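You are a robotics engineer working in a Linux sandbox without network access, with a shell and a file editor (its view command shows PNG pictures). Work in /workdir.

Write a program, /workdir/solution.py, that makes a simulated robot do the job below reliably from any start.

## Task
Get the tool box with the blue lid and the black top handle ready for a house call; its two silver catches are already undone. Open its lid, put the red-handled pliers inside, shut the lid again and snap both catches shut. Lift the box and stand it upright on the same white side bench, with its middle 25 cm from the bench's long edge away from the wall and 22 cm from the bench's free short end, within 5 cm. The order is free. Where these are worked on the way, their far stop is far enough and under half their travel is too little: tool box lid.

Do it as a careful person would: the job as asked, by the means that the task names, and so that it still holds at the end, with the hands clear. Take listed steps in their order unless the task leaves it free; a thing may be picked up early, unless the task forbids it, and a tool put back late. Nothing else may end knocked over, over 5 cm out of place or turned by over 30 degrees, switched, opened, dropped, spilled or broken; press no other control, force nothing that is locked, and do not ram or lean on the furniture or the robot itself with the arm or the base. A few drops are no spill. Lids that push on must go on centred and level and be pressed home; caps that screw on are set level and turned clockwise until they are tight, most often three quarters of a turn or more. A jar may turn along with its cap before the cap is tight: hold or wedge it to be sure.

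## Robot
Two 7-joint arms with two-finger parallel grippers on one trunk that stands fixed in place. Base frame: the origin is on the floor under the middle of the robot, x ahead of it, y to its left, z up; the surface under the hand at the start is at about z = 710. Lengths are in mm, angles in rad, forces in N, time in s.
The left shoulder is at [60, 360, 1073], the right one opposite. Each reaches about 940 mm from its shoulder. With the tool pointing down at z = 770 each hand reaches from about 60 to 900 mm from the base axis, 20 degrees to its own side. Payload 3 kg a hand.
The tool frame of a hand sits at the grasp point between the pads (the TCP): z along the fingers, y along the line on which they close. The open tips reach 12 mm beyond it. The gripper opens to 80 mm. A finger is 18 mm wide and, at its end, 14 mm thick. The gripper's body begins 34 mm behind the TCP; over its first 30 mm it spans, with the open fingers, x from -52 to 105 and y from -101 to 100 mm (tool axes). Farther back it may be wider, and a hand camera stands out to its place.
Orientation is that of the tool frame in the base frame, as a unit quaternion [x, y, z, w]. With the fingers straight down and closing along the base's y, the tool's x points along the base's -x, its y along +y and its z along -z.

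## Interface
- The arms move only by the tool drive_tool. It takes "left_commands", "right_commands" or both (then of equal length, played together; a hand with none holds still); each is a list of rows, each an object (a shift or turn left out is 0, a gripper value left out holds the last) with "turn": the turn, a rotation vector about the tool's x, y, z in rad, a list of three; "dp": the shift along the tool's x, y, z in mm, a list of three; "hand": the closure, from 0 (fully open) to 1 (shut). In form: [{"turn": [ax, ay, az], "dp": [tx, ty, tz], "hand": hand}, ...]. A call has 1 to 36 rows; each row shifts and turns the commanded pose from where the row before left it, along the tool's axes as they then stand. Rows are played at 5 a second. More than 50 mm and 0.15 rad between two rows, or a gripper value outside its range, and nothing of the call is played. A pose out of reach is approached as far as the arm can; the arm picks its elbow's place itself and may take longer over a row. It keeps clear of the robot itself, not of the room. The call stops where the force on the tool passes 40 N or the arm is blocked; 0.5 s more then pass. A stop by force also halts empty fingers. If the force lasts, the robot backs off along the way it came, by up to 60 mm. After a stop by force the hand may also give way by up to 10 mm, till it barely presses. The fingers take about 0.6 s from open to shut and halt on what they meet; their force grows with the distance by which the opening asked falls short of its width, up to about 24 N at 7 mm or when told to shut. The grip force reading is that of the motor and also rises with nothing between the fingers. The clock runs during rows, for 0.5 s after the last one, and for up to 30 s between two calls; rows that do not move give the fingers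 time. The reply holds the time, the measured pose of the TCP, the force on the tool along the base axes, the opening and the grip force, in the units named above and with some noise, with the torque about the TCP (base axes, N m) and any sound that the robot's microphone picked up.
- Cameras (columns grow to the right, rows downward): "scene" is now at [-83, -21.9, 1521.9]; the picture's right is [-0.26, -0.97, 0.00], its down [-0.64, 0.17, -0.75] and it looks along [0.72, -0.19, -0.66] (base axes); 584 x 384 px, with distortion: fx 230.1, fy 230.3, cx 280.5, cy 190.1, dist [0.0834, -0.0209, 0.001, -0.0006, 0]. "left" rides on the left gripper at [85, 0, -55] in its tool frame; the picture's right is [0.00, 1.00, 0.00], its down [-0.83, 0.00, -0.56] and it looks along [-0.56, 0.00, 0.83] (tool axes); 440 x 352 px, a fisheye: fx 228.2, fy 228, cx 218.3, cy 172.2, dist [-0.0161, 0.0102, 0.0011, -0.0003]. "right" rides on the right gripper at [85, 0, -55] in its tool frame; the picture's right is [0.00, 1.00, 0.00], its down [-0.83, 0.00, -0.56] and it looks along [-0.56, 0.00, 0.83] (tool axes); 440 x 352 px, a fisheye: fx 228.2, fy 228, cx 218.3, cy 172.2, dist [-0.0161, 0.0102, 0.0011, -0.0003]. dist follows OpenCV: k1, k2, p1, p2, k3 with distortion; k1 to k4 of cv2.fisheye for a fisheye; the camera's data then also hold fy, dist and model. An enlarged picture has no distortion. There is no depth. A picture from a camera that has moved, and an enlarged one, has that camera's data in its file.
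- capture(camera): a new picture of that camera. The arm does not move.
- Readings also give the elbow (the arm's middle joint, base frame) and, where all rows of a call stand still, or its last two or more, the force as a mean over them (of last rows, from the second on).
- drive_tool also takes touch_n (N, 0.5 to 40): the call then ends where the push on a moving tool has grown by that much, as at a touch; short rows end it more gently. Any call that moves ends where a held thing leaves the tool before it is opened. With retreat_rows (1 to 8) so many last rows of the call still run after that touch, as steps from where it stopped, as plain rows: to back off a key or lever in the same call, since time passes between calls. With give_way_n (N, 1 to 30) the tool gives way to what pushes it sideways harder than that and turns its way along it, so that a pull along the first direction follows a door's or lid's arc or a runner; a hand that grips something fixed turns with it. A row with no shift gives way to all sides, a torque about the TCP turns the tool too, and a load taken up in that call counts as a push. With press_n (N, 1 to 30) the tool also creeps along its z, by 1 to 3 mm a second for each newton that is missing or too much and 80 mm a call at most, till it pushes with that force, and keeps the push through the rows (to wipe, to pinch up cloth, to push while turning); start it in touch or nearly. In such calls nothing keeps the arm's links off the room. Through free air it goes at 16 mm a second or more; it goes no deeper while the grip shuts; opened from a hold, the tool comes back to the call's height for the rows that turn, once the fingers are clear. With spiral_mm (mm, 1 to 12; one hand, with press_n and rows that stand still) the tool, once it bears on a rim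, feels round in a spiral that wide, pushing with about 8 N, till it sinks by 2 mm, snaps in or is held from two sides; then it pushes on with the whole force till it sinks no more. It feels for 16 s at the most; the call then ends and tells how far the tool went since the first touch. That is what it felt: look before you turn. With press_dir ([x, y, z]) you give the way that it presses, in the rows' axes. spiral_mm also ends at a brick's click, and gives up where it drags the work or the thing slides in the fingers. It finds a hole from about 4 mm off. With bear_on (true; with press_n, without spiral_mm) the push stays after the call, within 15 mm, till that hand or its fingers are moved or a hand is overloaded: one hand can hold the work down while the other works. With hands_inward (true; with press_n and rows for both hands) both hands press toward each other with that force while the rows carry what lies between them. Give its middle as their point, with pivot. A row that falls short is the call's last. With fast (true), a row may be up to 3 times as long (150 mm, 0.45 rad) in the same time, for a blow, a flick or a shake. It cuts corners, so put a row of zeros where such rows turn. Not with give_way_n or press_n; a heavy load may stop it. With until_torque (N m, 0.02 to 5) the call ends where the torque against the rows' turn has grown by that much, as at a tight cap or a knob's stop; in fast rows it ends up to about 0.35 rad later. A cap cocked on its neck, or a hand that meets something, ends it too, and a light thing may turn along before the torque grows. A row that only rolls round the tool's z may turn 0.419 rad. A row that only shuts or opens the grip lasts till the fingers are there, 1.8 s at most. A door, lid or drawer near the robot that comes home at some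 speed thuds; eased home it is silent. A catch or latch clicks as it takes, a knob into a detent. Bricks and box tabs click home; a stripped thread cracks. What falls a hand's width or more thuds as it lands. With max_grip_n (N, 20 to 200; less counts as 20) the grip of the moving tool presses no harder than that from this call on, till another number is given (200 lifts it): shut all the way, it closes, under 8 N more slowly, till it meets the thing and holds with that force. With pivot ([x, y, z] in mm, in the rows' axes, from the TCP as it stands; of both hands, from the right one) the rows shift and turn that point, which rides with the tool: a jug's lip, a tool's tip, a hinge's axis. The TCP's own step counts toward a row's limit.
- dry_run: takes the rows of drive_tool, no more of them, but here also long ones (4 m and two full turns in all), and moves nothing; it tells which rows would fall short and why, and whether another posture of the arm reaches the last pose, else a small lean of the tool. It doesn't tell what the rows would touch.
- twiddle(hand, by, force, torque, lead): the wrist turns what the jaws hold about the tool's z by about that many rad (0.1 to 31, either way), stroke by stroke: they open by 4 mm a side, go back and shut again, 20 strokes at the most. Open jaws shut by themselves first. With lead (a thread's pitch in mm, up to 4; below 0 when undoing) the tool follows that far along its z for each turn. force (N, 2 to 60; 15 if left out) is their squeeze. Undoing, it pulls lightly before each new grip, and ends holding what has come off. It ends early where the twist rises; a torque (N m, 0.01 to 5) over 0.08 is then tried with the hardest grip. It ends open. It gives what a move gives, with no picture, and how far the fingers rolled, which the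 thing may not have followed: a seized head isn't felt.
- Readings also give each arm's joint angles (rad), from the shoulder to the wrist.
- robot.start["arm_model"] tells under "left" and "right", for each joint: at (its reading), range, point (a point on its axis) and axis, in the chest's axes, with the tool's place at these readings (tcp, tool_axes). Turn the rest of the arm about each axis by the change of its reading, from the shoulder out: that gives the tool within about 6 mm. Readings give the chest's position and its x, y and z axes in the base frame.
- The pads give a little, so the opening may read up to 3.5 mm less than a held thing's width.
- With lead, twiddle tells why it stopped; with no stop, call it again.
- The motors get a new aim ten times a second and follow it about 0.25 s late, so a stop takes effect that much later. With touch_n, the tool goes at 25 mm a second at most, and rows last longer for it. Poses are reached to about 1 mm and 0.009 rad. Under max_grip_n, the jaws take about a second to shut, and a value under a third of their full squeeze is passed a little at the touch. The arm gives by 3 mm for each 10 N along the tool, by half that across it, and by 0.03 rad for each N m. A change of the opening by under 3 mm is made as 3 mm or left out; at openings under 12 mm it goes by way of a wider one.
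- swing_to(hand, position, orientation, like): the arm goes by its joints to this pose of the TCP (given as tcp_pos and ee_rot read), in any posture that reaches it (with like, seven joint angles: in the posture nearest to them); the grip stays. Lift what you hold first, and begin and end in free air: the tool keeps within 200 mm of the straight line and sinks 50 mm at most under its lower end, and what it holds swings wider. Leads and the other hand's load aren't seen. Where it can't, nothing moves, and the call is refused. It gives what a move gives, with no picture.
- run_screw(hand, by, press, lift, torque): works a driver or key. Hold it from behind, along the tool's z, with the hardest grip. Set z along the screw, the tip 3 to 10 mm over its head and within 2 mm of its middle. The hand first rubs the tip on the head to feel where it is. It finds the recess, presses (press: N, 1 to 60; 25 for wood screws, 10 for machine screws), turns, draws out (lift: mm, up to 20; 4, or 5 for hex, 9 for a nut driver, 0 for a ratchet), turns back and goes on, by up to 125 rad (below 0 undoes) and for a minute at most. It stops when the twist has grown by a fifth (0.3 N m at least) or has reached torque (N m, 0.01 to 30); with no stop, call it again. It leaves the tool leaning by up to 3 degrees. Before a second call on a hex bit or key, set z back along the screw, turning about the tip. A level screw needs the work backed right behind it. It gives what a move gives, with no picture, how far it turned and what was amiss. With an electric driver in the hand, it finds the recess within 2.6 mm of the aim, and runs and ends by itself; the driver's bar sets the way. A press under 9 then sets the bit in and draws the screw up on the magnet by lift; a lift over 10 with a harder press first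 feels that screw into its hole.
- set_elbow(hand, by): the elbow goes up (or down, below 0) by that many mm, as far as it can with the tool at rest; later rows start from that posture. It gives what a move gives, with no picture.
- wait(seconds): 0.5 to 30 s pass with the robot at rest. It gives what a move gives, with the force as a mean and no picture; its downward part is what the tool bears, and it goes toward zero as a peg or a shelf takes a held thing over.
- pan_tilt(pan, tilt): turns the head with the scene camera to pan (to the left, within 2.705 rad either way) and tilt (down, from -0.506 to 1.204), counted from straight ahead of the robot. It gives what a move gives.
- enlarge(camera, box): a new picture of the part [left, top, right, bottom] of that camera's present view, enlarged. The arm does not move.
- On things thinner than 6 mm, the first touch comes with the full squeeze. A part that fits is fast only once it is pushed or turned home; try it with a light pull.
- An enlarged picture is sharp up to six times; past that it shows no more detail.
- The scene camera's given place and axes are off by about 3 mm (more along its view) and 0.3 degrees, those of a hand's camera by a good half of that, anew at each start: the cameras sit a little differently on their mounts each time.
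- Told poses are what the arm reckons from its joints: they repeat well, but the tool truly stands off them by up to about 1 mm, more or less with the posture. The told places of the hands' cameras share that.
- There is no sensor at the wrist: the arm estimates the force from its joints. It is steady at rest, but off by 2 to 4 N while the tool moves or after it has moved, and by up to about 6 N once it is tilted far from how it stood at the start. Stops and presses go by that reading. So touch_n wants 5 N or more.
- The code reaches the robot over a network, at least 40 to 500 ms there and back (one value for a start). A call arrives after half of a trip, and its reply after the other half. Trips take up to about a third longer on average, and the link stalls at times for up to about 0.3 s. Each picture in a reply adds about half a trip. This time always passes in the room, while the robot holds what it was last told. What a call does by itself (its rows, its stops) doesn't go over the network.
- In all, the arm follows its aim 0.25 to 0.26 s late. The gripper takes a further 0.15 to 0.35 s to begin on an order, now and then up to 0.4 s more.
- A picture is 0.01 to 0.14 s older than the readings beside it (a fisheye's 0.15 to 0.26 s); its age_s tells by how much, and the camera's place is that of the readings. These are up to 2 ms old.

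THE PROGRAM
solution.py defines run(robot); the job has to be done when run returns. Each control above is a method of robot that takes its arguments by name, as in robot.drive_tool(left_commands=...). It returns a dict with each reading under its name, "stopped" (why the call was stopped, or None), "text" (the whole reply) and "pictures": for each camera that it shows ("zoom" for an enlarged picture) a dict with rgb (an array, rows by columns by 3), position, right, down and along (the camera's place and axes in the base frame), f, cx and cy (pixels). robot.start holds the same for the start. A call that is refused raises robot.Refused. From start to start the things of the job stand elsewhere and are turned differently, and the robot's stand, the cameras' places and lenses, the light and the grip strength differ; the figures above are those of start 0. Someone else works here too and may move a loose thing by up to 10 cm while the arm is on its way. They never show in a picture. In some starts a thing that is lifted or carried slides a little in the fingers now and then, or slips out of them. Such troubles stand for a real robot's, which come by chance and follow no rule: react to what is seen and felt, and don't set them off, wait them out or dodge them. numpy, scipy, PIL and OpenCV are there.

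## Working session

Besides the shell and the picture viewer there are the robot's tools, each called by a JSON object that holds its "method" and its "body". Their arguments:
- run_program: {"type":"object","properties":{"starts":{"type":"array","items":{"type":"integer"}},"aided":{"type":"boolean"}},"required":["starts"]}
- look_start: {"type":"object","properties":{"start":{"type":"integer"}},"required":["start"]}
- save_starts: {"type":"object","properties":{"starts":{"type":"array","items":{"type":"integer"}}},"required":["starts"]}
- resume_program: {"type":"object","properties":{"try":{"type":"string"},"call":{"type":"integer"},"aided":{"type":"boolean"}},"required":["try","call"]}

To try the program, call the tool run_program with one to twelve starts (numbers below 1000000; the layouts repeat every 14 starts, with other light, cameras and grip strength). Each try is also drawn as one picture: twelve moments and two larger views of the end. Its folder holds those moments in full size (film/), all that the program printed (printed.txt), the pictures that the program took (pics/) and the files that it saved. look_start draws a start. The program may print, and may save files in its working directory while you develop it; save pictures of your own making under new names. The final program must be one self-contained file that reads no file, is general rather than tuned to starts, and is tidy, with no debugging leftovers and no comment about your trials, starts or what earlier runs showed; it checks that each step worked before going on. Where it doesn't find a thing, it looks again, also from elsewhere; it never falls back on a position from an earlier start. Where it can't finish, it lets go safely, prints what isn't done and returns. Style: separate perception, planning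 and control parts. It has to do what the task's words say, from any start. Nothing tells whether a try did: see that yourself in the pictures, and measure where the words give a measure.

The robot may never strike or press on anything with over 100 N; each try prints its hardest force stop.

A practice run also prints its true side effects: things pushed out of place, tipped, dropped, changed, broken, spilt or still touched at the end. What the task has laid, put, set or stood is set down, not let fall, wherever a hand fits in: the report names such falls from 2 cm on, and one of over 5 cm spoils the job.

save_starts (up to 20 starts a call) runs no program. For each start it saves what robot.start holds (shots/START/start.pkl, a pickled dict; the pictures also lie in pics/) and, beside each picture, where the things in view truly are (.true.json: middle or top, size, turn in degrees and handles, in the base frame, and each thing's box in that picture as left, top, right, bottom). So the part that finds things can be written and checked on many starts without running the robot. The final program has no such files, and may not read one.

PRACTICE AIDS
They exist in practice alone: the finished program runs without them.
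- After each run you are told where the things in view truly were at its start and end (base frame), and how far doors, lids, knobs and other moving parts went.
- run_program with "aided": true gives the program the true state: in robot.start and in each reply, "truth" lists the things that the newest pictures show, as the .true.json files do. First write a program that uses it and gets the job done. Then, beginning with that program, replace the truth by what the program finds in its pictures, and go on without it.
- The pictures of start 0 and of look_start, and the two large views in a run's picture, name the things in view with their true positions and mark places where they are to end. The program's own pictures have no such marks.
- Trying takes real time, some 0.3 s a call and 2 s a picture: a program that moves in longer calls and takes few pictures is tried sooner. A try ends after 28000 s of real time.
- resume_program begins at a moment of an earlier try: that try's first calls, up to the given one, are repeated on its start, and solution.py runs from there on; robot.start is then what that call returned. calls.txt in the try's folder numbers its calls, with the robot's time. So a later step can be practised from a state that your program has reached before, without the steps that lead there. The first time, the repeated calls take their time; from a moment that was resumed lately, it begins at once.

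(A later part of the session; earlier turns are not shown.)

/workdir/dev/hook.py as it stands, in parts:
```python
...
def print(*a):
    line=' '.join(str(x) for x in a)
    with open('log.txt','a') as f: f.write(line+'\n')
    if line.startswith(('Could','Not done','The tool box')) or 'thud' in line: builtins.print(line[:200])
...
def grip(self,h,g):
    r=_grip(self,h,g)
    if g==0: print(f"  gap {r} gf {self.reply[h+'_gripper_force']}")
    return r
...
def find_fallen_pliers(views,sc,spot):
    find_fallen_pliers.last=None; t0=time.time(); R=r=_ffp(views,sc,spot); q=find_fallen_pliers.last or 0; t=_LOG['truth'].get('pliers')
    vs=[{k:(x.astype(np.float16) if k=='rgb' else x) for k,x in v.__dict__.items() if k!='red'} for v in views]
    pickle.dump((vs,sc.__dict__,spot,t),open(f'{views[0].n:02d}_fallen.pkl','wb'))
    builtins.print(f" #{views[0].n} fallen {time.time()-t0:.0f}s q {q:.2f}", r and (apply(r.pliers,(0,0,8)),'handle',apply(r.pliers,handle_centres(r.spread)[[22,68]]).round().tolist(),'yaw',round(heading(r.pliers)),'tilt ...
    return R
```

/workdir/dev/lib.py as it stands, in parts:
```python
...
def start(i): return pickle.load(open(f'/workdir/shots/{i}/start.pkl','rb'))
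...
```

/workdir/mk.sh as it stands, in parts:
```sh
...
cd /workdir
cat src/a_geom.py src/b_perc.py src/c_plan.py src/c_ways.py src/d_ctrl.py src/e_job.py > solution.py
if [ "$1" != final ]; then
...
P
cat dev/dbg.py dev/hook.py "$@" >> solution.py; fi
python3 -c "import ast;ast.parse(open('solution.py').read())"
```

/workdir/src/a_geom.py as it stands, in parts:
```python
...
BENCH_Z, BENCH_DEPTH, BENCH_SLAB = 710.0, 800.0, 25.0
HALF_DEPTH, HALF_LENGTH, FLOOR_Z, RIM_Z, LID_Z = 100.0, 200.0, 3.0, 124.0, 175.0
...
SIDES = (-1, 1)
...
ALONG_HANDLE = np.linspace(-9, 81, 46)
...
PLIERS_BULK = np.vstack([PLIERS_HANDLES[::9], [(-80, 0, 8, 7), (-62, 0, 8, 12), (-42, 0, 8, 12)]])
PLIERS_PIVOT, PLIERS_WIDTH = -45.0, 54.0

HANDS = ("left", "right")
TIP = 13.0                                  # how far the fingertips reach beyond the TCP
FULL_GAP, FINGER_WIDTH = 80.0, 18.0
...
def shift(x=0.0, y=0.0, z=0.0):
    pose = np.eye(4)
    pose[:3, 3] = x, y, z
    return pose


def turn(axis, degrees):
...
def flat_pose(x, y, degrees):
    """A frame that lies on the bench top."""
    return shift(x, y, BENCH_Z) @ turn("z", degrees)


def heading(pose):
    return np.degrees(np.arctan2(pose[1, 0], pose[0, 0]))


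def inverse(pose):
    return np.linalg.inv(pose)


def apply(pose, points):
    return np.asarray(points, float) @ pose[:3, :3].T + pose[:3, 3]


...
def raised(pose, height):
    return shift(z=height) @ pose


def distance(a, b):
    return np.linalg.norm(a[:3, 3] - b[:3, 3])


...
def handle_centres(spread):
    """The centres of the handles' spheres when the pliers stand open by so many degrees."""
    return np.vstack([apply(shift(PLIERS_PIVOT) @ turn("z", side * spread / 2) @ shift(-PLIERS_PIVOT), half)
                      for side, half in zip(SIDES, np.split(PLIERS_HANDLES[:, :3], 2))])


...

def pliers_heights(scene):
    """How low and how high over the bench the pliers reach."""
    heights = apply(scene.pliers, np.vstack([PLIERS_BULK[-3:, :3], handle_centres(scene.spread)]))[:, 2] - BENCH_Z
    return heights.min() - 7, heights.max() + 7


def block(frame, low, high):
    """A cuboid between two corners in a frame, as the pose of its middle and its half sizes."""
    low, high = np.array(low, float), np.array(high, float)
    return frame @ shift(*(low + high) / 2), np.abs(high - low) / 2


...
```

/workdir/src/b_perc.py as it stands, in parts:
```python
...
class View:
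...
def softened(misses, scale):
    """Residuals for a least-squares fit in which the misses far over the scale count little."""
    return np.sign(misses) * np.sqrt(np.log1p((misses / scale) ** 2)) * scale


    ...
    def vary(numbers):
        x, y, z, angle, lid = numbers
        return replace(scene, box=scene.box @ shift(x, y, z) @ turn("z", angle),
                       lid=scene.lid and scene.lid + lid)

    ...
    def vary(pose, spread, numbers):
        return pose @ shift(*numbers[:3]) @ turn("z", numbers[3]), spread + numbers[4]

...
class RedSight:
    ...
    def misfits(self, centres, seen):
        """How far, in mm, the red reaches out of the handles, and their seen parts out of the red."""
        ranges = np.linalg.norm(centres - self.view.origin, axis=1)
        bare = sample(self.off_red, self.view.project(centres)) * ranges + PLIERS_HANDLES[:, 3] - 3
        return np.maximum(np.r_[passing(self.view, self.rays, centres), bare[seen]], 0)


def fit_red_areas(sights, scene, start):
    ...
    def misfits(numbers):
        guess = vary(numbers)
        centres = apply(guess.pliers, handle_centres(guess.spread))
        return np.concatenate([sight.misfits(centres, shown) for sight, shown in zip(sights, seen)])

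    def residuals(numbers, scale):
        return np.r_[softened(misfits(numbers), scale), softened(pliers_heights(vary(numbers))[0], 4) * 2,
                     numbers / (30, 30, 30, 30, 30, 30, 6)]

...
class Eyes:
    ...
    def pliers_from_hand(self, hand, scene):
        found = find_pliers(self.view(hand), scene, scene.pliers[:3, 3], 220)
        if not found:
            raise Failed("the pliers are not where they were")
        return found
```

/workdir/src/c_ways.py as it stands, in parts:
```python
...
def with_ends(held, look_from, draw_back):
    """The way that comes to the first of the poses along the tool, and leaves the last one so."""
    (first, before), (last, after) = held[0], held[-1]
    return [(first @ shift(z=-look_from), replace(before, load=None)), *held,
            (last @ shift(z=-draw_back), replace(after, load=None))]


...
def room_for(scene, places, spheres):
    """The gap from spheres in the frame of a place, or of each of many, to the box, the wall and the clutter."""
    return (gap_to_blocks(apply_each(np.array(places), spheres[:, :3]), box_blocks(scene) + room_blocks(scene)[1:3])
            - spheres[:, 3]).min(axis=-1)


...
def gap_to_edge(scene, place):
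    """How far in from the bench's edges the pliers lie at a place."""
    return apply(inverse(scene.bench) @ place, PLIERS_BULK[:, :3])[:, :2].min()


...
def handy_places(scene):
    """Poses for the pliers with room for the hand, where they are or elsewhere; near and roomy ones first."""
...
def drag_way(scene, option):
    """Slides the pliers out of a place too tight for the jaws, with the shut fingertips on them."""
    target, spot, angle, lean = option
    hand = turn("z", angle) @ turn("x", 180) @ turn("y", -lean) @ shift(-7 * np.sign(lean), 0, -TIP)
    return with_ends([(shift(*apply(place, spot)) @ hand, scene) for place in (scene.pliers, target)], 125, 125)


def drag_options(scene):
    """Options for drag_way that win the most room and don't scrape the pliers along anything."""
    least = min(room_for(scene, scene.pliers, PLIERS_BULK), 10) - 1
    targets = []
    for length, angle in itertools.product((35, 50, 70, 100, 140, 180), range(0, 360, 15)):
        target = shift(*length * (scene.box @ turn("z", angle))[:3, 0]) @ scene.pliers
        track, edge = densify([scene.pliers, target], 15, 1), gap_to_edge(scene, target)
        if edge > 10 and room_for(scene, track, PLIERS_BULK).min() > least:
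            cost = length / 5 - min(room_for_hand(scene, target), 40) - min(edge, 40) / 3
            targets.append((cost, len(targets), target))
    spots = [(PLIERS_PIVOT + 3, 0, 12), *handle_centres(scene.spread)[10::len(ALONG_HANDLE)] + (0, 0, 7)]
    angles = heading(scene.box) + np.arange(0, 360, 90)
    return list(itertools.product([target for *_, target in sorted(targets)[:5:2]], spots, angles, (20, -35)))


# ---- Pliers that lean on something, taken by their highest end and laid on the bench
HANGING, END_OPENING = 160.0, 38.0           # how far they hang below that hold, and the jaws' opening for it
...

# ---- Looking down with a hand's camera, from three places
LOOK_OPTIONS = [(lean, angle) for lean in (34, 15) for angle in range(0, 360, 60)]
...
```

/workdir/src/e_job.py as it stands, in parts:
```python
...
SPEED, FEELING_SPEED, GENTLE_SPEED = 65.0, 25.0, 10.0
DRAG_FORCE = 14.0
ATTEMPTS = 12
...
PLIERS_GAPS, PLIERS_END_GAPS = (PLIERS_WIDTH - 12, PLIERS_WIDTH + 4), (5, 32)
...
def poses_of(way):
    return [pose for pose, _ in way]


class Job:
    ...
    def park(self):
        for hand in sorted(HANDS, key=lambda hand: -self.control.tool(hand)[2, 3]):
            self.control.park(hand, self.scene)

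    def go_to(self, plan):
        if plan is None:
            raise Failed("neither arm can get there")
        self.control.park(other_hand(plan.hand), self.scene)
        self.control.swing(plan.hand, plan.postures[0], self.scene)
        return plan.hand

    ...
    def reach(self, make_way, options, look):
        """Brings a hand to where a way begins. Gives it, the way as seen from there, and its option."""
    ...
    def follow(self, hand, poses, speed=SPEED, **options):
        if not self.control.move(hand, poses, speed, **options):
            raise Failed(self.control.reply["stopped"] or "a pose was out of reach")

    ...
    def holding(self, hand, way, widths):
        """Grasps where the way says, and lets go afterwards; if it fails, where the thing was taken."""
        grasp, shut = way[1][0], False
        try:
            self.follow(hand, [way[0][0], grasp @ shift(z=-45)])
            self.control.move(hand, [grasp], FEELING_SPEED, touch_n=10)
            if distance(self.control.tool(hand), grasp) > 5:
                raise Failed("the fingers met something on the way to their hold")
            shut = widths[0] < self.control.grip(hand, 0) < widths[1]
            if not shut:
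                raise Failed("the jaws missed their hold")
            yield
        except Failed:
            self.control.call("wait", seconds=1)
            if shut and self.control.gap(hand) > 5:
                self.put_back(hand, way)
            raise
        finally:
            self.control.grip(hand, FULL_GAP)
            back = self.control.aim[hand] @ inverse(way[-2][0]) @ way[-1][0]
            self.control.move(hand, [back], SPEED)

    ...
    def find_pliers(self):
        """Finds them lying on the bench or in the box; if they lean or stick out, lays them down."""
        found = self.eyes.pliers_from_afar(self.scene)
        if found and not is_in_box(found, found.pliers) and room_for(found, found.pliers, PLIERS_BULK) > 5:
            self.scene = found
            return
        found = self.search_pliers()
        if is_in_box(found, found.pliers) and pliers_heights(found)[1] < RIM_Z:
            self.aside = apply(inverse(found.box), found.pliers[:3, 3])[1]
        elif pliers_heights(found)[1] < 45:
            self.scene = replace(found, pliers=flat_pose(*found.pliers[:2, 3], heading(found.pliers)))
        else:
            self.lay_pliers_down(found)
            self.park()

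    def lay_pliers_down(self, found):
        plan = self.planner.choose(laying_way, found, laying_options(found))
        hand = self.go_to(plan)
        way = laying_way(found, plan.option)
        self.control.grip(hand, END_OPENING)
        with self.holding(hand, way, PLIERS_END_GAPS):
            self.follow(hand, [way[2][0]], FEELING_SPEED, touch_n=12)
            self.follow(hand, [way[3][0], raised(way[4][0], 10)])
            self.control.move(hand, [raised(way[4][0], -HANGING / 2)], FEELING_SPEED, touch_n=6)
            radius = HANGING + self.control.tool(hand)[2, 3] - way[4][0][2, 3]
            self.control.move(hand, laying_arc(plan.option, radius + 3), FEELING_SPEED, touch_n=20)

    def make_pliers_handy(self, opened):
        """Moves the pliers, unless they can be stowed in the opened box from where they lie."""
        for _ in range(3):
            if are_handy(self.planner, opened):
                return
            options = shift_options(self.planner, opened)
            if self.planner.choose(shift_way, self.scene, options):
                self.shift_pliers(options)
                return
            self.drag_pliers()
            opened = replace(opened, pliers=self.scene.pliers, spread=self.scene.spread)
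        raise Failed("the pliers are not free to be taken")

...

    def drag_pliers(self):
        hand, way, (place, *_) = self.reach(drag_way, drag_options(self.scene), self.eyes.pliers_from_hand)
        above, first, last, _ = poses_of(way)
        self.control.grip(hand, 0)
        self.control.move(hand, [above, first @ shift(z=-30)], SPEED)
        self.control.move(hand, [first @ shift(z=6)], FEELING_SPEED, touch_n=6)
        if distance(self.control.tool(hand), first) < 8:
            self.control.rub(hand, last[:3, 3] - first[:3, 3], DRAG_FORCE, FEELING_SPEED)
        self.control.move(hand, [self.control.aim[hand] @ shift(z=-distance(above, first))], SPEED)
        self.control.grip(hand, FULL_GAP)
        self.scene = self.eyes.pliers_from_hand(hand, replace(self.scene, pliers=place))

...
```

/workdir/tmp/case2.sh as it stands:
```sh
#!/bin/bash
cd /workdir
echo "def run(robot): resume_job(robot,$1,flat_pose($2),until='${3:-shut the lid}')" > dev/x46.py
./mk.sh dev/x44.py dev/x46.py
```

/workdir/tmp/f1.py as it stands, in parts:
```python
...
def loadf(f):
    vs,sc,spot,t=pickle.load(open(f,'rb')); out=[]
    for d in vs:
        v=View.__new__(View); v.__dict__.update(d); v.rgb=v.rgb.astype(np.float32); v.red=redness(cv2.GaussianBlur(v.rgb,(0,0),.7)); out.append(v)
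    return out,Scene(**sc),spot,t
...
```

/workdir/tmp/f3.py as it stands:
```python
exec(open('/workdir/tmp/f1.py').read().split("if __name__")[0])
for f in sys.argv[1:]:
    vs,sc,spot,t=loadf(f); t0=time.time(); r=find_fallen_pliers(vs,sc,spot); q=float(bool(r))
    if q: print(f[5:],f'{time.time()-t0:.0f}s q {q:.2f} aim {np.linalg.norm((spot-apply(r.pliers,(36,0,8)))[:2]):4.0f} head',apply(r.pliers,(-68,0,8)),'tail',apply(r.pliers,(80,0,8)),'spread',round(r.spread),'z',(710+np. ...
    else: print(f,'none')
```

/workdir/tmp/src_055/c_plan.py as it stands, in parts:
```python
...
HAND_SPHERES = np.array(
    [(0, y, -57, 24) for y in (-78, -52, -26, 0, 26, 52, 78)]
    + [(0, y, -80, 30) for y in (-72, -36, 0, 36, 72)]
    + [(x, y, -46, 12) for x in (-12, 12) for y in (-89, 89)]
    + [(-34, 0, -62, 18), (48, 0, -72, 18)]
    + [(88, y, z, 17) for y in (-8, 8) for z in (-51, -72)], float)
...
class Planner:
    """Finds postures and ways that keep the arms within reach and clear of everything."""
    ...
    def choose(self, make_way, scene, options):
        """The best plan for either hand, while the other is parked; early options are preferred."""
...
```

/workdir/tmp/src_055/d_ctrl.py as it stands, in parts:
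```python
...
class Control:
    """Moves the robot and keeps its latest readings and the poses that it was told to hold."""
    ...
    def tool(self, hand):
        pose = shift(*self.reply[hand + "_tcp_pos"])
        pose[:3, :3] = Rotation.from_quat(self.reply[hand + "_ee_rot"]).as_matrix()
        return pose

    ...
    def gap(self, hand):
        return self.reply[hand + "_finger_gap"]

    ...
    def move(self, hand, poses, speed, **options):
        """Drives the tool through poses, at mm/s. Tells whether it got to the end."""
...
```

```bash
cd /workdir; for r in 068 069; do echo == $r; cut -c1-200 runs/${r}_start310/log.txt | grep -v "none None" | head -12; done; awk '$2>160 && $2<210' runs/068_start310/calls.txt | tr '\n' ';'; awk '$2>94 && $2<105' runs/069_start310/calls.txt | tr '\n' ';'; python3 tmp/f1.py runs/068_start310/17_fallen.pkl runs/069_start310/08_fallen.pkl
```

```text
== 068
 #2 scene box [1.0, 0.85] dz 4.3 lid 104.7 prior -8.6,4.8,0.2deg fit -3.6,-0.3,0.1deg true lid 105.0
[118] plan left 0.3 [34, 60]
[134] plan right 0.3 [34, 0]
[161] plan right 0.2 [0, [12, -20, 0]]
  gap 13.3 gf 27.1
  [195] drive_tool ['stopped in row 7 (right hand): the force on the tool changed by as much as was asked; the commanded pose now l'] {'l': 80.0, 'r': 13.3}
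  [199] drive_tool ['stopped in row 19 (right hand): the force on the tool changed by as much as was asked; the commanded pose now '] {'l': 80.0, 'r': 13.3}
 #21 scene pliers [0.97, 0.57] -1.3,3.8,-0.4deg at [278.8  47.6] 20 spread 0
== 069
  [96] drive_tool ['heard: thud'] {'l': 80.0, 'r': 80.0}
 #2 scene box [1.0, 0.85] dz 4.3 lid 104.6 prior -8.6,4.8,0.5deg fit -3.9,-0.9,0.3deg true lid 105.0
 #4 scene pliers [0.65, 0.59] 17.4,62.9,-39.2deg at [98.  -2.4] 37 spread -5
[107] plan left 0.3 [34, 60]
[122] plan right 0.4 [34, 0]
Could not find the pliers: neither arm can get there
 #12 scene box [0.99, 0.85] dz 4.3 lid 104.6 prior -8.6,4.0,0.3deg fit -4.0,-0.8,0.3deg true lid 105.0
 #14 scene pliers [0.65, 0.59] 17.5,62.8,-39.1deg at [98.1 -2.3] 37 spread -5
[163] plan left 0.3 [34, 60]
[178] plan right 0.4 [34, 0]
Could not find the pliers: neither arm can get there
 #22 scene box [0.99, 0.85] dz 4.3 lid 104.6 prior -8.6,4.0,0.3deg fit -3.9,-0.9,0.3deg true lid 105.0
93 160.2 s drive_tool;94 161.3 s wait;95 161.4 s capture;96 170.3 s swing_to;97 172.4 s swing_to;98 174.2 s drive_tool;99 175.8 s drive_tool;100 178.5 s drive_tool;101 180.1 s drive_tool;102 187.9 s drive_tool;103 188.7 s drive_tool;104 192.7 s drive_tool;105 194.8 s drive_tool;106 199.2 s drive_tool;107 201.4 s drive_tool;108 203.4 s drive_tool;109 205.4 s swing_to;110 207.2 s swing_to;111 208.6 s pan_tilt;112 209.7 s wait;113 209.8 s capture;114 209.9 s enlarge;43 94.9 s drive_tool;44 96.5 s drive_tool;45 98.1 s wait;46 100.0 s swing_to;47 101.9 s swing_to;48 103.0 s pan_tilt;49 104.1 s wait;50 104.2 s capture;51 104.4 s enlarge;runs/068_start310/17_fallen.pkl 6s 1.00 (array([674.3,  48.4, 785.6]), np.float64(58.0), 8, 862) ([681.0, 42.0, 788.0], 57, [710.0, 867.0])
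runs/069_start310/08_fallen.pkl 6s 1.00 (array([584.6,  28.2, 765.1]), np.float64(-37.0), 0, 820) ([578.0, 27.0, 760.0], 147, [706.0, 814.0])
```

View /workdir/tmp/v.png

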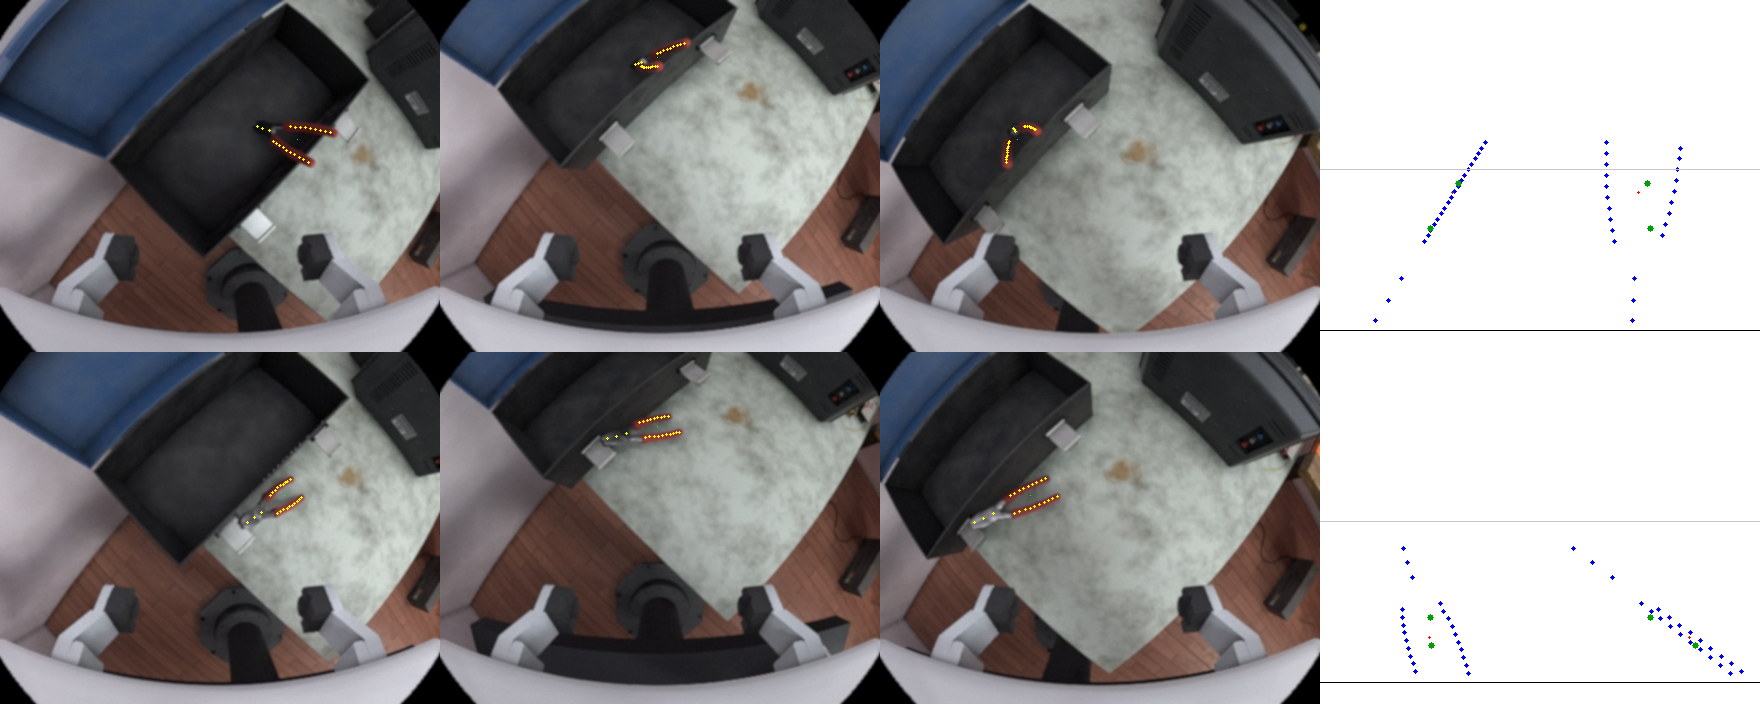

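```bash
cd /workdir; python3 - <<'P'
p='src/c_ways.py'; s=open(p).read()
a=s.index('# ---- Pliers that lean'); b=s.index('# ---- Looking down')
s=s[:a]+'''# ---- Pliers that lean on something, taken by one end and laid on the bench
HANGING, END_OPENING = 160.0, 38.0          # how far they hang below that hold, and the jaws' opening for it


def end_holds(scene):
    """The tool's poses on the head or on one handle with nothing else in the jaws' way, the surest first."""
    pivot = scene.pliers @ shift(PLIERS_PIVOT, 0, 8)
    ends = [pivot @ turn("z", 180) @ shift(12)]
    ends += [pivot @ turn("z", side * scene.spread / 2) @ shift(110, side * 20.7) for side in SIDES]
    sweep = itertools.product((-3, 3), np.linspace(-1, 1, 7) * (END_OPENING / 2 + 7), (-22, -8, 7), [7])
    bulk, holds = np.vstack([*sweep, HAND_SPHERES]), []
    for end, out, twist, lean in itertools.product(ends, (0, 6, 12, -20), (0, 90), range(-140, 141, 20)):
        hold = end @ shift(out) @ turn("x", twist) @ turn("y", lean - 90)
        for grasp in (hold, hold @ turn("z", 180)):
            lowest = (apply(grasp, bulk[:, :3])[:, 2] - bulk[:, 3]).min()
            if grasp[2, 2] < -0.5 and lowest > BENCH_Z + 2 and room_for(scene, grasp, bulk) > 3:
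                holds.append((grasp[2, 2] + (10 * abs(out) + abs(lean) - grasp[2, 3]) / 300, len(holds), grasp))
    return [grasp for *_, grasp in sorted(holds)]


def laying_way(scene, option):
    """Lifts the pliers till they hang free, sets their low end on the bench and draws the held end down."""
    place, grasp = option
    outward = grasp[:3, 3] - scene.pliers[:3, 3]
    hand = turn("x", 180) @ turn("z", 0 if outward @ grasp[:3, 0] > 0 else 180)
    begin, end = place @ shift(-HANGING / 2, 0, HANGING + 30) @ hand, place @ shift(HANGING / 2, 0, TIP + 6) @ hand
    over = [raised(pose, BENCH_Z + RIM_Z + HANGING + 40 - pose[2, 3])
            for pose in (shift(*outward * (outward[2] < 0)) @ grasp, begin)]
    return with_ends([(pose, scene) for pose in (grasp, *over, begin, end)], 90, 90)


def laying_options(scene):
    places = handy_places(replace(scene, pliers=flat_pose(*scene.pliers[:2, 3], heading(scene.pliers))))
    places.sort(key=lambda place: gap_to_edge(scene, place) < 70)
    return list(itertools.product(places[:24:3], end_holds(scene)[:12]))


'''+s[b:]
open(p,'w').write(s)
p='src/e_job.py'; s=open(p).read()
a=s.index('        self.control.grip(hand, END_OPENING)'); b=s.index('    def make_pliers_handy')
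s=s[:a]+'''        lifted, over, begin, end = poses_of(way[2:-1])
        self.control.grip(hand, END_OPENING)
        with self.holding(hand, way, PLIERS_END_GAPS):
            self.follow(hand, [lifted], FEELING_SPEED, touch_n=12)
            self.follow(hand, [over, begin])
            self.control.move(hand, [raised(begin, -HANGING / 2)], FEELING_SPEED, touch_n=6)
            for _ in range(6):
                if self.control.tool(hand)[2, 3] > end[2, 3] + 8:
                    self.control.rub(hand, (end - begin)[:3, 3] * (1, 1, 0) / 6, LAYING_FORCE, GENTLE_SPEED)

'''+s[b:]
s=s.replace("DRAG_FORCE = 14.0","DRAG_FORCE, LAYING_FORCE = 14.0, 7.0")
open(p,'w').write(s)
p='dev/hook.py'; s=open(p).read()
s+='''
_rub=Control.rub
def rub(self,h,*a):
    b=self.tool(h)[:3,3]; _rub(self,h,*a); print(f"  rub from {b} to {self.tool(h)[:3,3]} F {self.reply[h+'_force']} gap {self.gap(h)}")
Control.rub=rub
'''
open(p,'w').write(s)
P
cat > tmp/f4.py <<'E'
exec(open('/workdir/tmp/f1.py').read().split("if __name__")[0])
for f in sys.argv[1:]:
    P=Planner(start(int(f.split('start')[1][:3])))
    vs,sc,spot,t=loadf(f); r=find_fallen_pliers(vs,sc,spot); t0=time.time(); o=laying_options(r); pl=P.choose(laying_way,r,o)
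    g=pl and inverse(r.pliers)@pl.option[1]
    print(f[5:],len(o),f'{time.time()-t0:.0f}s',pl and (pl.hand,round(pl.cost,1),'at',g[:3,3],'close',g[:3,1],'along',g[:3,2],'down',pl.option[1][2,2].round(2),apply(inverse(r.bench),pl.option[0][:3,3])))
E
python3 tmp/f4.py runs/062*/17_fallen.pkl runs/063*/19_fallen.pkl runs/064*/{15,32,48}_fallen.pkl runs/068_start310/17_fallen.pkl runs/069_start310/08_fallen.pkl;  tmp/case2.sh 310 698,103,-135 "shut the lid, put the pliers in"; awk '$2>94 && $2<107' runs/068_start310/calls.txt | tr '\n' ';'
```

```text
062_start300/17_fallen.pkl 96 1s ('left', np.float64(0.4), 'at', array([63.6, 45.8,  8. ]), 'close', array([-0.,  0.,  1.]), 'along', array([-1. , -0.2, -0. ]), 'down', np.float64(-0.88), array([190., 110.,   0.]))
063_start310/19_fallen.pkl 96 1s ('right', np.float64(0.2), 'at', array([-57.,   0.,   8.]), 'close', array([-0., -1.,  0.]), 'along', array([ 0.9, -0. , -0.3]), 'down', np.float64(-0.94), array([230., 270.,   0.]))
064_start310/15_fallen.pkl 96 2s ('left', np.float64(0.7), 'at', array([-69.,   0.,   8.]), 'close', array([ 0.,  1., -0.]), 'along', array([ 0.9, -0. , -0.3]), 'down', np.float64(-0.99), array([150., 270.,   0.]))
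064_start310/32_fallen.pkl 48 5s ('right', np.float64(1.3), 'at', array([-57.,  -0.,   8.]), 'close', array([ 0., -0.,  1.]), 'along', array([ 0.8,  0.6, -0. ]), 'down', np.float64(-0.69), array([150., 270.,   0.]))
064_start310/48_fallen.pkl 96 1s ('right', np.float64(0.5), 'at', array([-57.,   0.,   8.]), 'close', array([-0., -0.,  1.]), 'along', array([0.8, 0.6, 0. ]), 'down', np.float64(-0.76), array([150., 270.,   0.]))
068_start310/17_fallen.pkl 96 1s ('left', np.float64(0.2), 'at', array([ 75.4, -28.6,   8. ]), 'close', array([0.1, 1. , 0. ]), 'along', array([-0.9,  0.1, -0.3]), 'down', np.float64(-0.98), array([190., 270.,   0.]))
069_start310/08_fallen.pkl 0 0s None
43 94.8 s drive_tool;44 96.5 s drive_tool;45 98.1 s wait;46 99.6 s swing_to;47 102.0 s swing_to;48 103.5 s swing_to;49 104.7 s pan_tilt;50 105.8 s wait;51 105.9 s capture;52 106.1 s enlarge;
```

{"method": "resume_program", "body": {"try": "069_start310", "call": 47, "aided": true}}

```text
start 310: the program ran to its end; ended at 277 s after 106 calls; force stops 0; side effects: pliers was dropped, not set down; pliers was let fall 17 cm into its place; picture: runs/070_start310/film.png
truly, at the start (base frame, mm): tool box lid middle [699.0, 102.0, 874.0], turned to -0.0 degrees (shut 0.0, open 105.0); pliers middle [390.0, -222.0, 718.0], turned 75.0 degrees; tool box middle [698.0, 102.0, 771.0], turned -45.0 degrees; left tool box catch middle [529.0, 92.0, 796.0], turned to 90.0 degrees (shut 0.0, open 90.0); right tool box catch middle [687.0, -67.0, 796.0], turned to 90.0 degrees (shut 0.0, open 90.0); white side bench top [566.0, -71.0, 710.0], turned -135.0 degrees
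truly, at the end (base frame, mm): tool box lid middle [821.0, 225.0, 926.0], turned to 105.0 degrees (shut 0.0, open 105.0); pliers middle [578.0, 27.0, 760.0], turned 121.0 degrees; tool box middle [698.0, 104.0, 771.0], turned -45.0 degrees; left tool box catch middle [529.0, 94.0, 796.0], turned to 90.0 degrees (shut 0.0, open 90.0); right tool box catch middle [686.0, -65.0, 796.0], turned to 90.0 degrees (shut 0.0, open 90.0); white side bench top [566.0, -71.0, 710.0], turned -135.0 degrees
truly, parts that move: tool box lid turns from 0 (shut) to 105 (open) degrees: -0 at the start, -0 to 105 on the way, 105 at the end; left tool box catch turns from 0 (shut) to 90 (open) degrees: 90 at the start, 90 to 90 on the way, 90 at the end; right tool box catch turns from 0 (shut) to 90 (open) degrees: 90 at the start, 90 to 90 on the way, 90 at the end
[104] find the pliers
 #5 fallen 6s q 1.00 (array([585.2,  30.3, 766.6]), 'handle', [[617.0, 17.0, 745.0], [582.0, -4.0, 746.0]], 'yaw', -59, 'tilt', -38, 'spread', 0, 'top', 823) true [[578.0, 27.0, 760.0], [[602.0, 1.0, 738.0]], 121.0, 147, [706.0, 814.0]]
 #8 fallen 6s q 1.00 (array([585. ,  28.2, 765.1]), 'handle', [[582.0, -6.0, 744.0], [617.0, 15.0, 744.0]], 'yaw', -59, 'tilt', -37, 'spread', 0, 'top', 820) true [[578.0, 27.0, 760.0], [[602.0, 1.0, 738.0]], 121.0, 147, [706.0, 814.0]]
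Could not find the pliers: neither arm can get there
[161] find the pliers
 #15 fallen 6s q 1.00 (array([585.4,  30.4, 766.2]), 'handle', [[617.0, 17.0, 745.0], [582.0, -4.0, 745.0]], 'yaw', -60, 'tilt', -38, 'spread', 1, 'top', 822) true [[578.0, 27.0, 760.0], [[602.0, 1.0, 738.0]], 121.0, 147, [706.0, 814.0]]
 #18 fallen 6s q 1.00 (array([584.8,  28. , 765.6]), 'handle', [[582.0, -6.0, 745.0], [617.0, 15.0, 745.0]], 'yaw', -59, 'tilt', -37, 'spread', 0, 'top', 821) true [[578.0, 27.0, 760.0], [[602.0, 1.0, 738.0]], 121.0, 147, [706.0, 814.0]]
Could not find the pliers: neither arm can get there
[220] find the pliers
 #25 fallen 5s q 1.00 (array([585.2,  30.4, 766.3]), 'handle', [[617.0, 17.0, 745.0], [582.0, -4.0, 745.0]], 'yaw', -59, 'tilt', -38, 'spread', 0, 'top', 822) true [[578.0, 27.0, 760.0], [[602.0, 1.0, 738.0]], 121.0, 147, [706.0, 814.0]]
 #28 fallen 6s q 1.00 (array([584.9,  28.3, 764.7]), 'handle', [[582.0, -6.0, 744.0], [617.0, 15.0, 744.0]], 'yaw', -59, 'tilt', -36, 'spread', 0, 'top', 819) true [[578.0, 27.0, 760.0], [[602.0, 1.0, 738.0]], 121.0, 147, [706.0, 814.0]]
Could not find the pliers: neither arm can get there
[277] find the pliers
```

```bash
cd /workdir; python3 - <<'P'
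p='src/a_geom.py'; s=open(p).read()
a=s.index('def pliers_heights'); b=s.index('def block(')
s=s[:a]+'''def pliers_ends(scene):
    """The lowest and the highest point of the pliers' core, in the bench's height."""
    core = apply(scene.pliers, np.vstack([PLIERS_BULK[-3:, :3], handle_centres(scene.spread)]))
    return core[core[:, 2].argmin()], core[core[:, 2].argmax()]


def lie_below(scene, height):
    """Whether all of the pliers is under that height over the bench."""
    return pliers_ends(scene)[1][2] + 7 < BENCH_Z + height


'''.replace(", in the bench's height","")+s[b:]
s=s.replace("PLIERS_PIVOT, PLIERS_WIDTH = -45.0, 54.0","PLIERS_PIVOT, PLIERS_WIDTH = -45.0, 54.0\nFLAT = 45.0                                 # pliers that reach no higher count as lying flat")
open(p,'w').write(s)
p='src/b_perc.py'; s=open(p).read()
s=s.replace('''        return np.r_[softened(misfits(numbers), scale), softened(pliers_heights(vary(numbers))[0], 4) * 2,
                     numbers / (30, 30, 30, 30, 30, 30, 6)]''','''        hovering = pliers_ends(vary(numbers))[0][2] - 7 - BENCH_Z
        return np.r_[softened(misfits(numbers), scale), 2 * softened(hovering, 4), numbers[:6] / 30, numbers[6] / 6]''')
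open(p,'w').write(s)
p='src/c_ways.py'; s=open(p).read()
s=s.replace('''    return with_ends([(shift(*apply(place, spot)) @ hand, scene) for place in (scene.pliers, target)], 125, 125)''',
'''    spots = (spot, apply(target @ inverse(scene.pliers), spot))
    return with_ends([(shift(*spot) @ hand, scene) for spot in spots], 125, 125)''')
s=s.replace('''    spots = [(PLIERS_PIVOT + 3, 0, 12), *handle_centres(scene.spread)[10::len(ALONG_HANDLE)] + (0, 0, 7)]
''','''    middle = apply(scene.pliers, [(PLIERS_PIVOT + 3, 0, 5), *handle_centres(scene.spread)[10::len(ALONG_HANDLE)]])
    spots = np.array(middle if lie_below(scene, FLAT) else pliers_ends(scene)[:1]) + (0, 0, 7)
''')
s=s.replace('''    """Options for drag_way that win the most room and don't scrape the pliers along anything."""''','''    """Options for drag_way that win the most room without scraping; leaning pliers are drawn by their foot."""''')
open(p,'w').write(s)
p='src/e_job.py'; s=open(p).read()
s=s.replace("pliers_heights(found)[1] < RIM_Z","lie_below(found, RIM_Z)").replace("pliers_heights(found)[1] < 45","lie_below(found, FLAT)")
s=s.replace('''        else:
            self.lay_pliers_down(found)
            self.park()

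    def lay_pliers_down(self, found):
        plan = self.planner.choose(laying_way, found, laying_options(found))
        hand = self.go_to(plan)
        way = laying_way(found, plan.option)
''','''        elif plan := self.planner.choose(laying_way, found, laying_options(found)):
            self.lay_down(self.go_to(plan), laying_way(found, plan.option))
        else:
            plan = self.planner.choose(drag_way, found, drag_options(found))
            self.drag(self.go_to(plan), drag_way(found, plan.option))
        self.park()

    def lay_down(self, hand, way):
''')
s=s.replace('''    def drag_pliers(self):
        hand, way, (place, *_) = self.reach(drag_way, drag_options(self.scene), self.eyes.pliers_from_hand)
        above, first''','''    def drag_pliers(self):
        hand, way, (place, *_) = self.reach(drag_way, drag_options(self.scene), self.eyes.pliers_from_hand)
        self.drag(hand, way)
        self.scene = self.eyes.pliers_from_hand(hand, replace(self.scene, pliers=place))

    def drag(self, hand, way):
        above, first''')
s=s.replace('''        self.control.grip(hand, FULL_GAP)
        self.scene = self.eyes.pliers_from_hand(hand, replace(self.scene, pliers=place))
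''','''        self.control.grip(hand, FULL_GAP)
''')
s=s.replace("distance(self.control.tool(hand), first) < 8","distance(self.control.tool(hand), first) < 20")
open(p,'w').write(s)
for p in ('dev/hook.py','tmp/f1.py'):
    s=open(p).read().replace("710+pliers_heights(r)[1]","7+pliers_ends(r)[1][2]"); open(p,'w').write(s)
p='tmp/f3.py'; s=open(p).read().replace("(710+np.array(pliers_heights(r))).round()","np.array(pliers_ends(r))[:,2].round()+(-7,7)"); open(p,'w').write(s)
P
tmp/case2.sh 310 698,103,-135 "shut the lid, put the pliers in"; sed -n '/def find_pliers(self)/,/def open_lid/p' src/e_job.py
```

```text
    def find_pliers(self):
        """Finds them lying on the bench or in the box; if they lean or stick out, lays them down."""
        found = self.eyes.pliers_from_afar(self.scene)
        if found and not is_in_box(found, found.pliers) and room_for(found, found.pliers, PLIERS_BULK) > 5:
            self.scene = found
            return
        found = self.search_pliers()
        if is_in_box(found, found.pliers) and lie_below(found, RIM_Z):
            self.aside = apply(inverse(found.box), found.pliers[:3, 3])[1]
        elif lie_below(found, FLAT):
            self.scene = replace(found, pliers=flat_pose(*found.pliers[:2, 3], heading(found.pliers)))
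        elif plan := self.planner.choose(laying_way, found, laying_options(found)):
            self.lay_down(self.go_to(plan), laying_way(found, plan.option))
        else:
            plan = self.planner.choose(drag_way, found, drag_options(found))
            self.drag(self.go_to(plan), drag_way(found, plan.option))
        self.park()

    def lay_down(self, hand, way):
        lifted, over, begin, end = poses_of(way[2:-1])
        self.control.grip(hand, END_OPENING)
        with self.holding(hand, way, PLIERS_END_GAPS):
            self.follow(hand, [lifted], FEELING_SPEED, touch_n=12)
            self.follow(hand, [over, begin])
            self.control.move(hand, [raised(begin, -HANGING / 2)], FEELING_SPEED, touch_n=6)
            for _ in range(6):
                if self.control.tool(hand)[2, 3] > end[2, 3] + 8:
                    self.control.rub(hand, (end - begin)[:3, 3] * (1, 1, 0) / 6, LAYING_FORCE, GENTLE_SPEED)

    def make_pliers_handy(self, opened):
        """Moves the pliers, unless they can be stowed in the opened box from where they lie."""
        for _ in range(3):
            if are_handy(self.planner, opened):
                return
            options = shift_options(self.planner, opened)
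            if self.planner.choose(shift_way, self.scene, options):
                self.shift_pliers(options)
                return
            self.drag_pliers()
            opened = replace(opened, pliers=self.scene.pliers, spread=self.scene.spread)
        raise Failed("the pliers are not free to be taken")

    def shift_pliers(self, options):
        hand, way, (place, *_) = self.reach(shift_way, options, self.eyes.pliers_from_hand)
        with self.holding(hand, way, PLIERS_GAPS):
            self.follow(hand, poses_of(way[2:-2]))
            self.control.move(hand, [way[-2][0]], GENTLE_SPEED, touch_n=6)
        self.scene = self.eyes.pliers_from_hand(hand, replace(self.scene, pliers=place))

    def drag_pliers(self):
        hand, way, (place, *_) = self.reach(drag_way, drag_options(self.scene), self.eyes.pliers_from_hand)
        self.drag(hand, way)
        self.scene = self.eyes.pliers_from_hand(hand, replace(self.scene, pliers=place))

    def drag(self, hand, way):
        above, first, last, _ = poses_of(way)
        self.control.grip(hand, 0)
        self.control.move(hand, [above, first @ shift(z=-30)], SPEED)
        self.control.move(hand, [first @ shift(z=6)], FEELING_SPEED, touch_n=6)
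        if distance(self.control.tool(hand), first) < 20:
            self.control.rub(hand, last[:3, 3] - first[:3, 3], DRAG_FORCE, FEELING_SPEED)
        self.control.move(hand, [self.control.aim[hand] @ shift(z=-distance(above, first))], SPEED)
        self.control.grip(hand, FULL_GAP)

    def open_lid(self):
```

{"method": "resume_program", "body": {"try": "069_start310", "call": 47, "aided": true}}

```text
start 310: the program ran to its end; ended at 308 s after 115 calls; force stops 0; side effects: pliers was dropped, not set down; pliers was let fall 17 cm into its place; picture: runs/071_start310/film.png
truly, at the start (base frame, mm): tool box lid middle [699.0, 102.0, 874.0], turned to -0.0 degrees (shut 0.0, open 105.0); pliers middle [390.0, -222.0, 718.0], turned 75.0 degrees; tool box middle [698.0, 102.0, 771.0], turned -45.0 degrees; left tool box catch middle [529.0, 92.0, 796.0], turned to 90.0 degrees (shut 0.0, open 90.0); right tool box catch middle [687.0, -67.0, 796.0], turned to 90.0 degrees (shut 0.0, open 90.0); white side bench top [566.0, -71.0, 710.0], turned -135.0 degrees
truly, at the end (base frame, mm): tool box lid middle [821.0, 225.0, 926.0], turned to 105.0 degrees (shut 0.0, open 105.0); pliers middle [578.0, 28.0, 760.0], turned 120.0 degrees; tool box middle [698.0, 104.0, 771.0], turned -45.0 degrees; left tool box catch middle [529.0, 94.0, 796.0], turned to 90.0 degrees (shut 0.0, open 90.0); right tool box catch middle [686.0, -65.0, 796.0], turned to 90.0 degrees (shut 0.0, open 90.0); white side bench top [566.0, -71.0, 710.0], turned -135.0 degrees
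truly, parts that move: tool box lid turns from 0 (shut) to 105 (open) degrees: -0 at the start, -0 to 105 on the way, 105 at the end; left tool box catch turns from 0 (shut) to 90 (open) degrees: 90 at the start, 90 to 90 on the way, 90 at the end; right tool box catch turns from 0 (shut) to 90 (open) degrees: 90 at the start, 90 to 90 on the way, 90 at the end
[104] find the pliers
 #5 fallen 6s q 1.00 (array([585.4,  30.5, 766.8]), 'handle', [[617.0, 17.0, 745.0], [582.0, -3.0, 745.0]], 'yaw', -60, 'tilt', -38, 'spread', 0, 'top', 823) true [[578.0, 27.0, 760.0], [[602.0, 1.0, 738.0]], 121.0, 147, [706.0, 814.0]]
 #8 fallen 6s q 1.00 (array([585.1,  27.6, 766.1]), 'handle', [[582.0, -7.0, 745.0], [617.0, 14.0, 745.0]], 'yaw', -59, 'tilt', -37, 'spread', 0, 'top', 822) true [[578.0, 27.0, 760.0], [[602.0, 1.0, 738.0]], 121.0, 147, [706.0, 814.0]]
Could not find the pliers: neither arm can get there
[164] find the pliers
 #15 fallen 6s q 1.00 (array([585.3,  30.3, 766.7]), 'handle', [[581.0, -4.0, 745.0], [617.0, 17.0, 745.0]], 'yaw', -60, 'tilt', -38, 'spread', 0, 'top', 823) true [[578.0, 27.0, 760.0], [[602.0, 1.0, 738.0]], 121.0, 147, [706.0, 814.0]]
 #18 fallen 6s q 1.00 (array([584.5,  27.9, 765.8]), 'handle', [[582.0, -6.0, 745.0], [616.0, 15.0, 745.0]], 'yaw', -58, 'tilt', -37, 'spread', 0, 'top', 821) true [[578.0, 27.0, 760.0], [[602.0, 1.0, 738.0]], 121.0, 147, [706.0, 814.0]]
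Could not find the pliers: neither arm can get there
[222] find the pliers
 #25 fallen 7s q 1.00 (array([585.4,  30.4, 766.8]), 'handle', [[617.0, 17.0, 745.0], [581.0, -4.0, 745.0]], 'yaw', -60, 'tilt', -38, 'spread', 0, 'top', 823) true [[578.0, 27.0, 760.0], [[602.0, 1.0, 738.0]], 121.0, 147, [706.0, 814.0]]
 #28 fallen 6s q 1.00 (array([584.7,  27.9, 765.1]), 'handle', [[617.0, 14.0, 744.0], [582.0, -7.0, 744.0]], 'yaw', -59, 'tilt', -37, 'spread', 0, 'top', 820) true [[578.0, 27.0, 760.0], [[602.0, 1.0, 738.0]], 121.0, 147, [706.0, 814.0]]
[308] find the pliers
```

{"method": "resume_program", "body": {"try": "068_start310", "call": 48, "aided": true}}

```text
start 310: the program ran to its end; ended at 243 s after 80 calls; force stops 0; side effects: none; picture: runs/072_start310/film.png
truly, at the start (base frame, mm): tool box lid middle [699.0, 102.0, 874.0], turned to -0.0 degrees (shut 0.0, open 105.0); pliers middle [390.0, -222.0, 718.0], turned 75.0 degrees; tool box middle [698.0, 102.0, 771.0], turned -45.0 degrees; left tool box catch middle [529.0, 92.0, 796.0], turned to 90.0 degrees (shut 0.0, open 90.0); right tool box catch middle [687.0, -67.0, 796.0], turned to 90.0 degrees (shut 0.0, open 90.0); white side bench top [566.0, -71.0, 710.0], turned -135.0 degrees
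truly, at the end (base frame, mm): tool box lid middle [820.0, 224.0, 926.0], turned to 105.0 degrees (shut 0.0, open 105.0); pliers middle [563.0, -120.0, 718.0], turned 65.0 degrees; tool box middle [698.0, 103.0, 771.0], turned -45.0 degrees; left tool box catch middle [529.0, 93.0, 796.0], turned to 90.0 degrees (shut 0.0, open 90.0); right tool box catch middle [687.0, -66.0, 796.0], turned to 90.0 degrees (shut 0.0, open 90.0); white side bench top [566.0, -71.0, 710.0], turned -135.0 degrees
truly, parts that move: tool box lid turns from 0 (shut) to 105 (open) degrees: -0 at the start, -0 to 105 on the way, 105 at the end; left tool box catch turns from 0 (shut) to 90 (open) degrees: 90 at the start, 90 to 90 on the way, 90 at the end; right tool box catch turns from 0 (shut) to 90 (open) degrees: 90 at the start, 90 to 90 on the way, 90 at the end
[106] find the pliers
 #14 fallen 6s q 0.99 (array([673.9,  50.6, 785.9]), 'handle', [[645.0, 54.0, 816.0], [682.0, 20.0, 813.0]], 'yaw', -128, 'tilt', 59, 'spread', 7, 'top', 862) true [[681.0, 42.0, 788.0], [[664.0, 28.0, 823.0]], 59.0, 57, [710.0, 867.0]]
 #17 fallen 5s q 0.99 (array([673.4,  47.5, 786.2]), 'handle', [[644.0, 51.0, 816.0], [681.0, 17.0, 814.0]], 'yaw', -129, 'tilt', 59, 'spread', 8, 'top', 863) true [[681.0, 42.0, 788.0], [[664.0, 28.0, 823.0]], 59.0, 57, [710.0, 867.0]]
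[240] find the pliers
[242] put the pliers in
```

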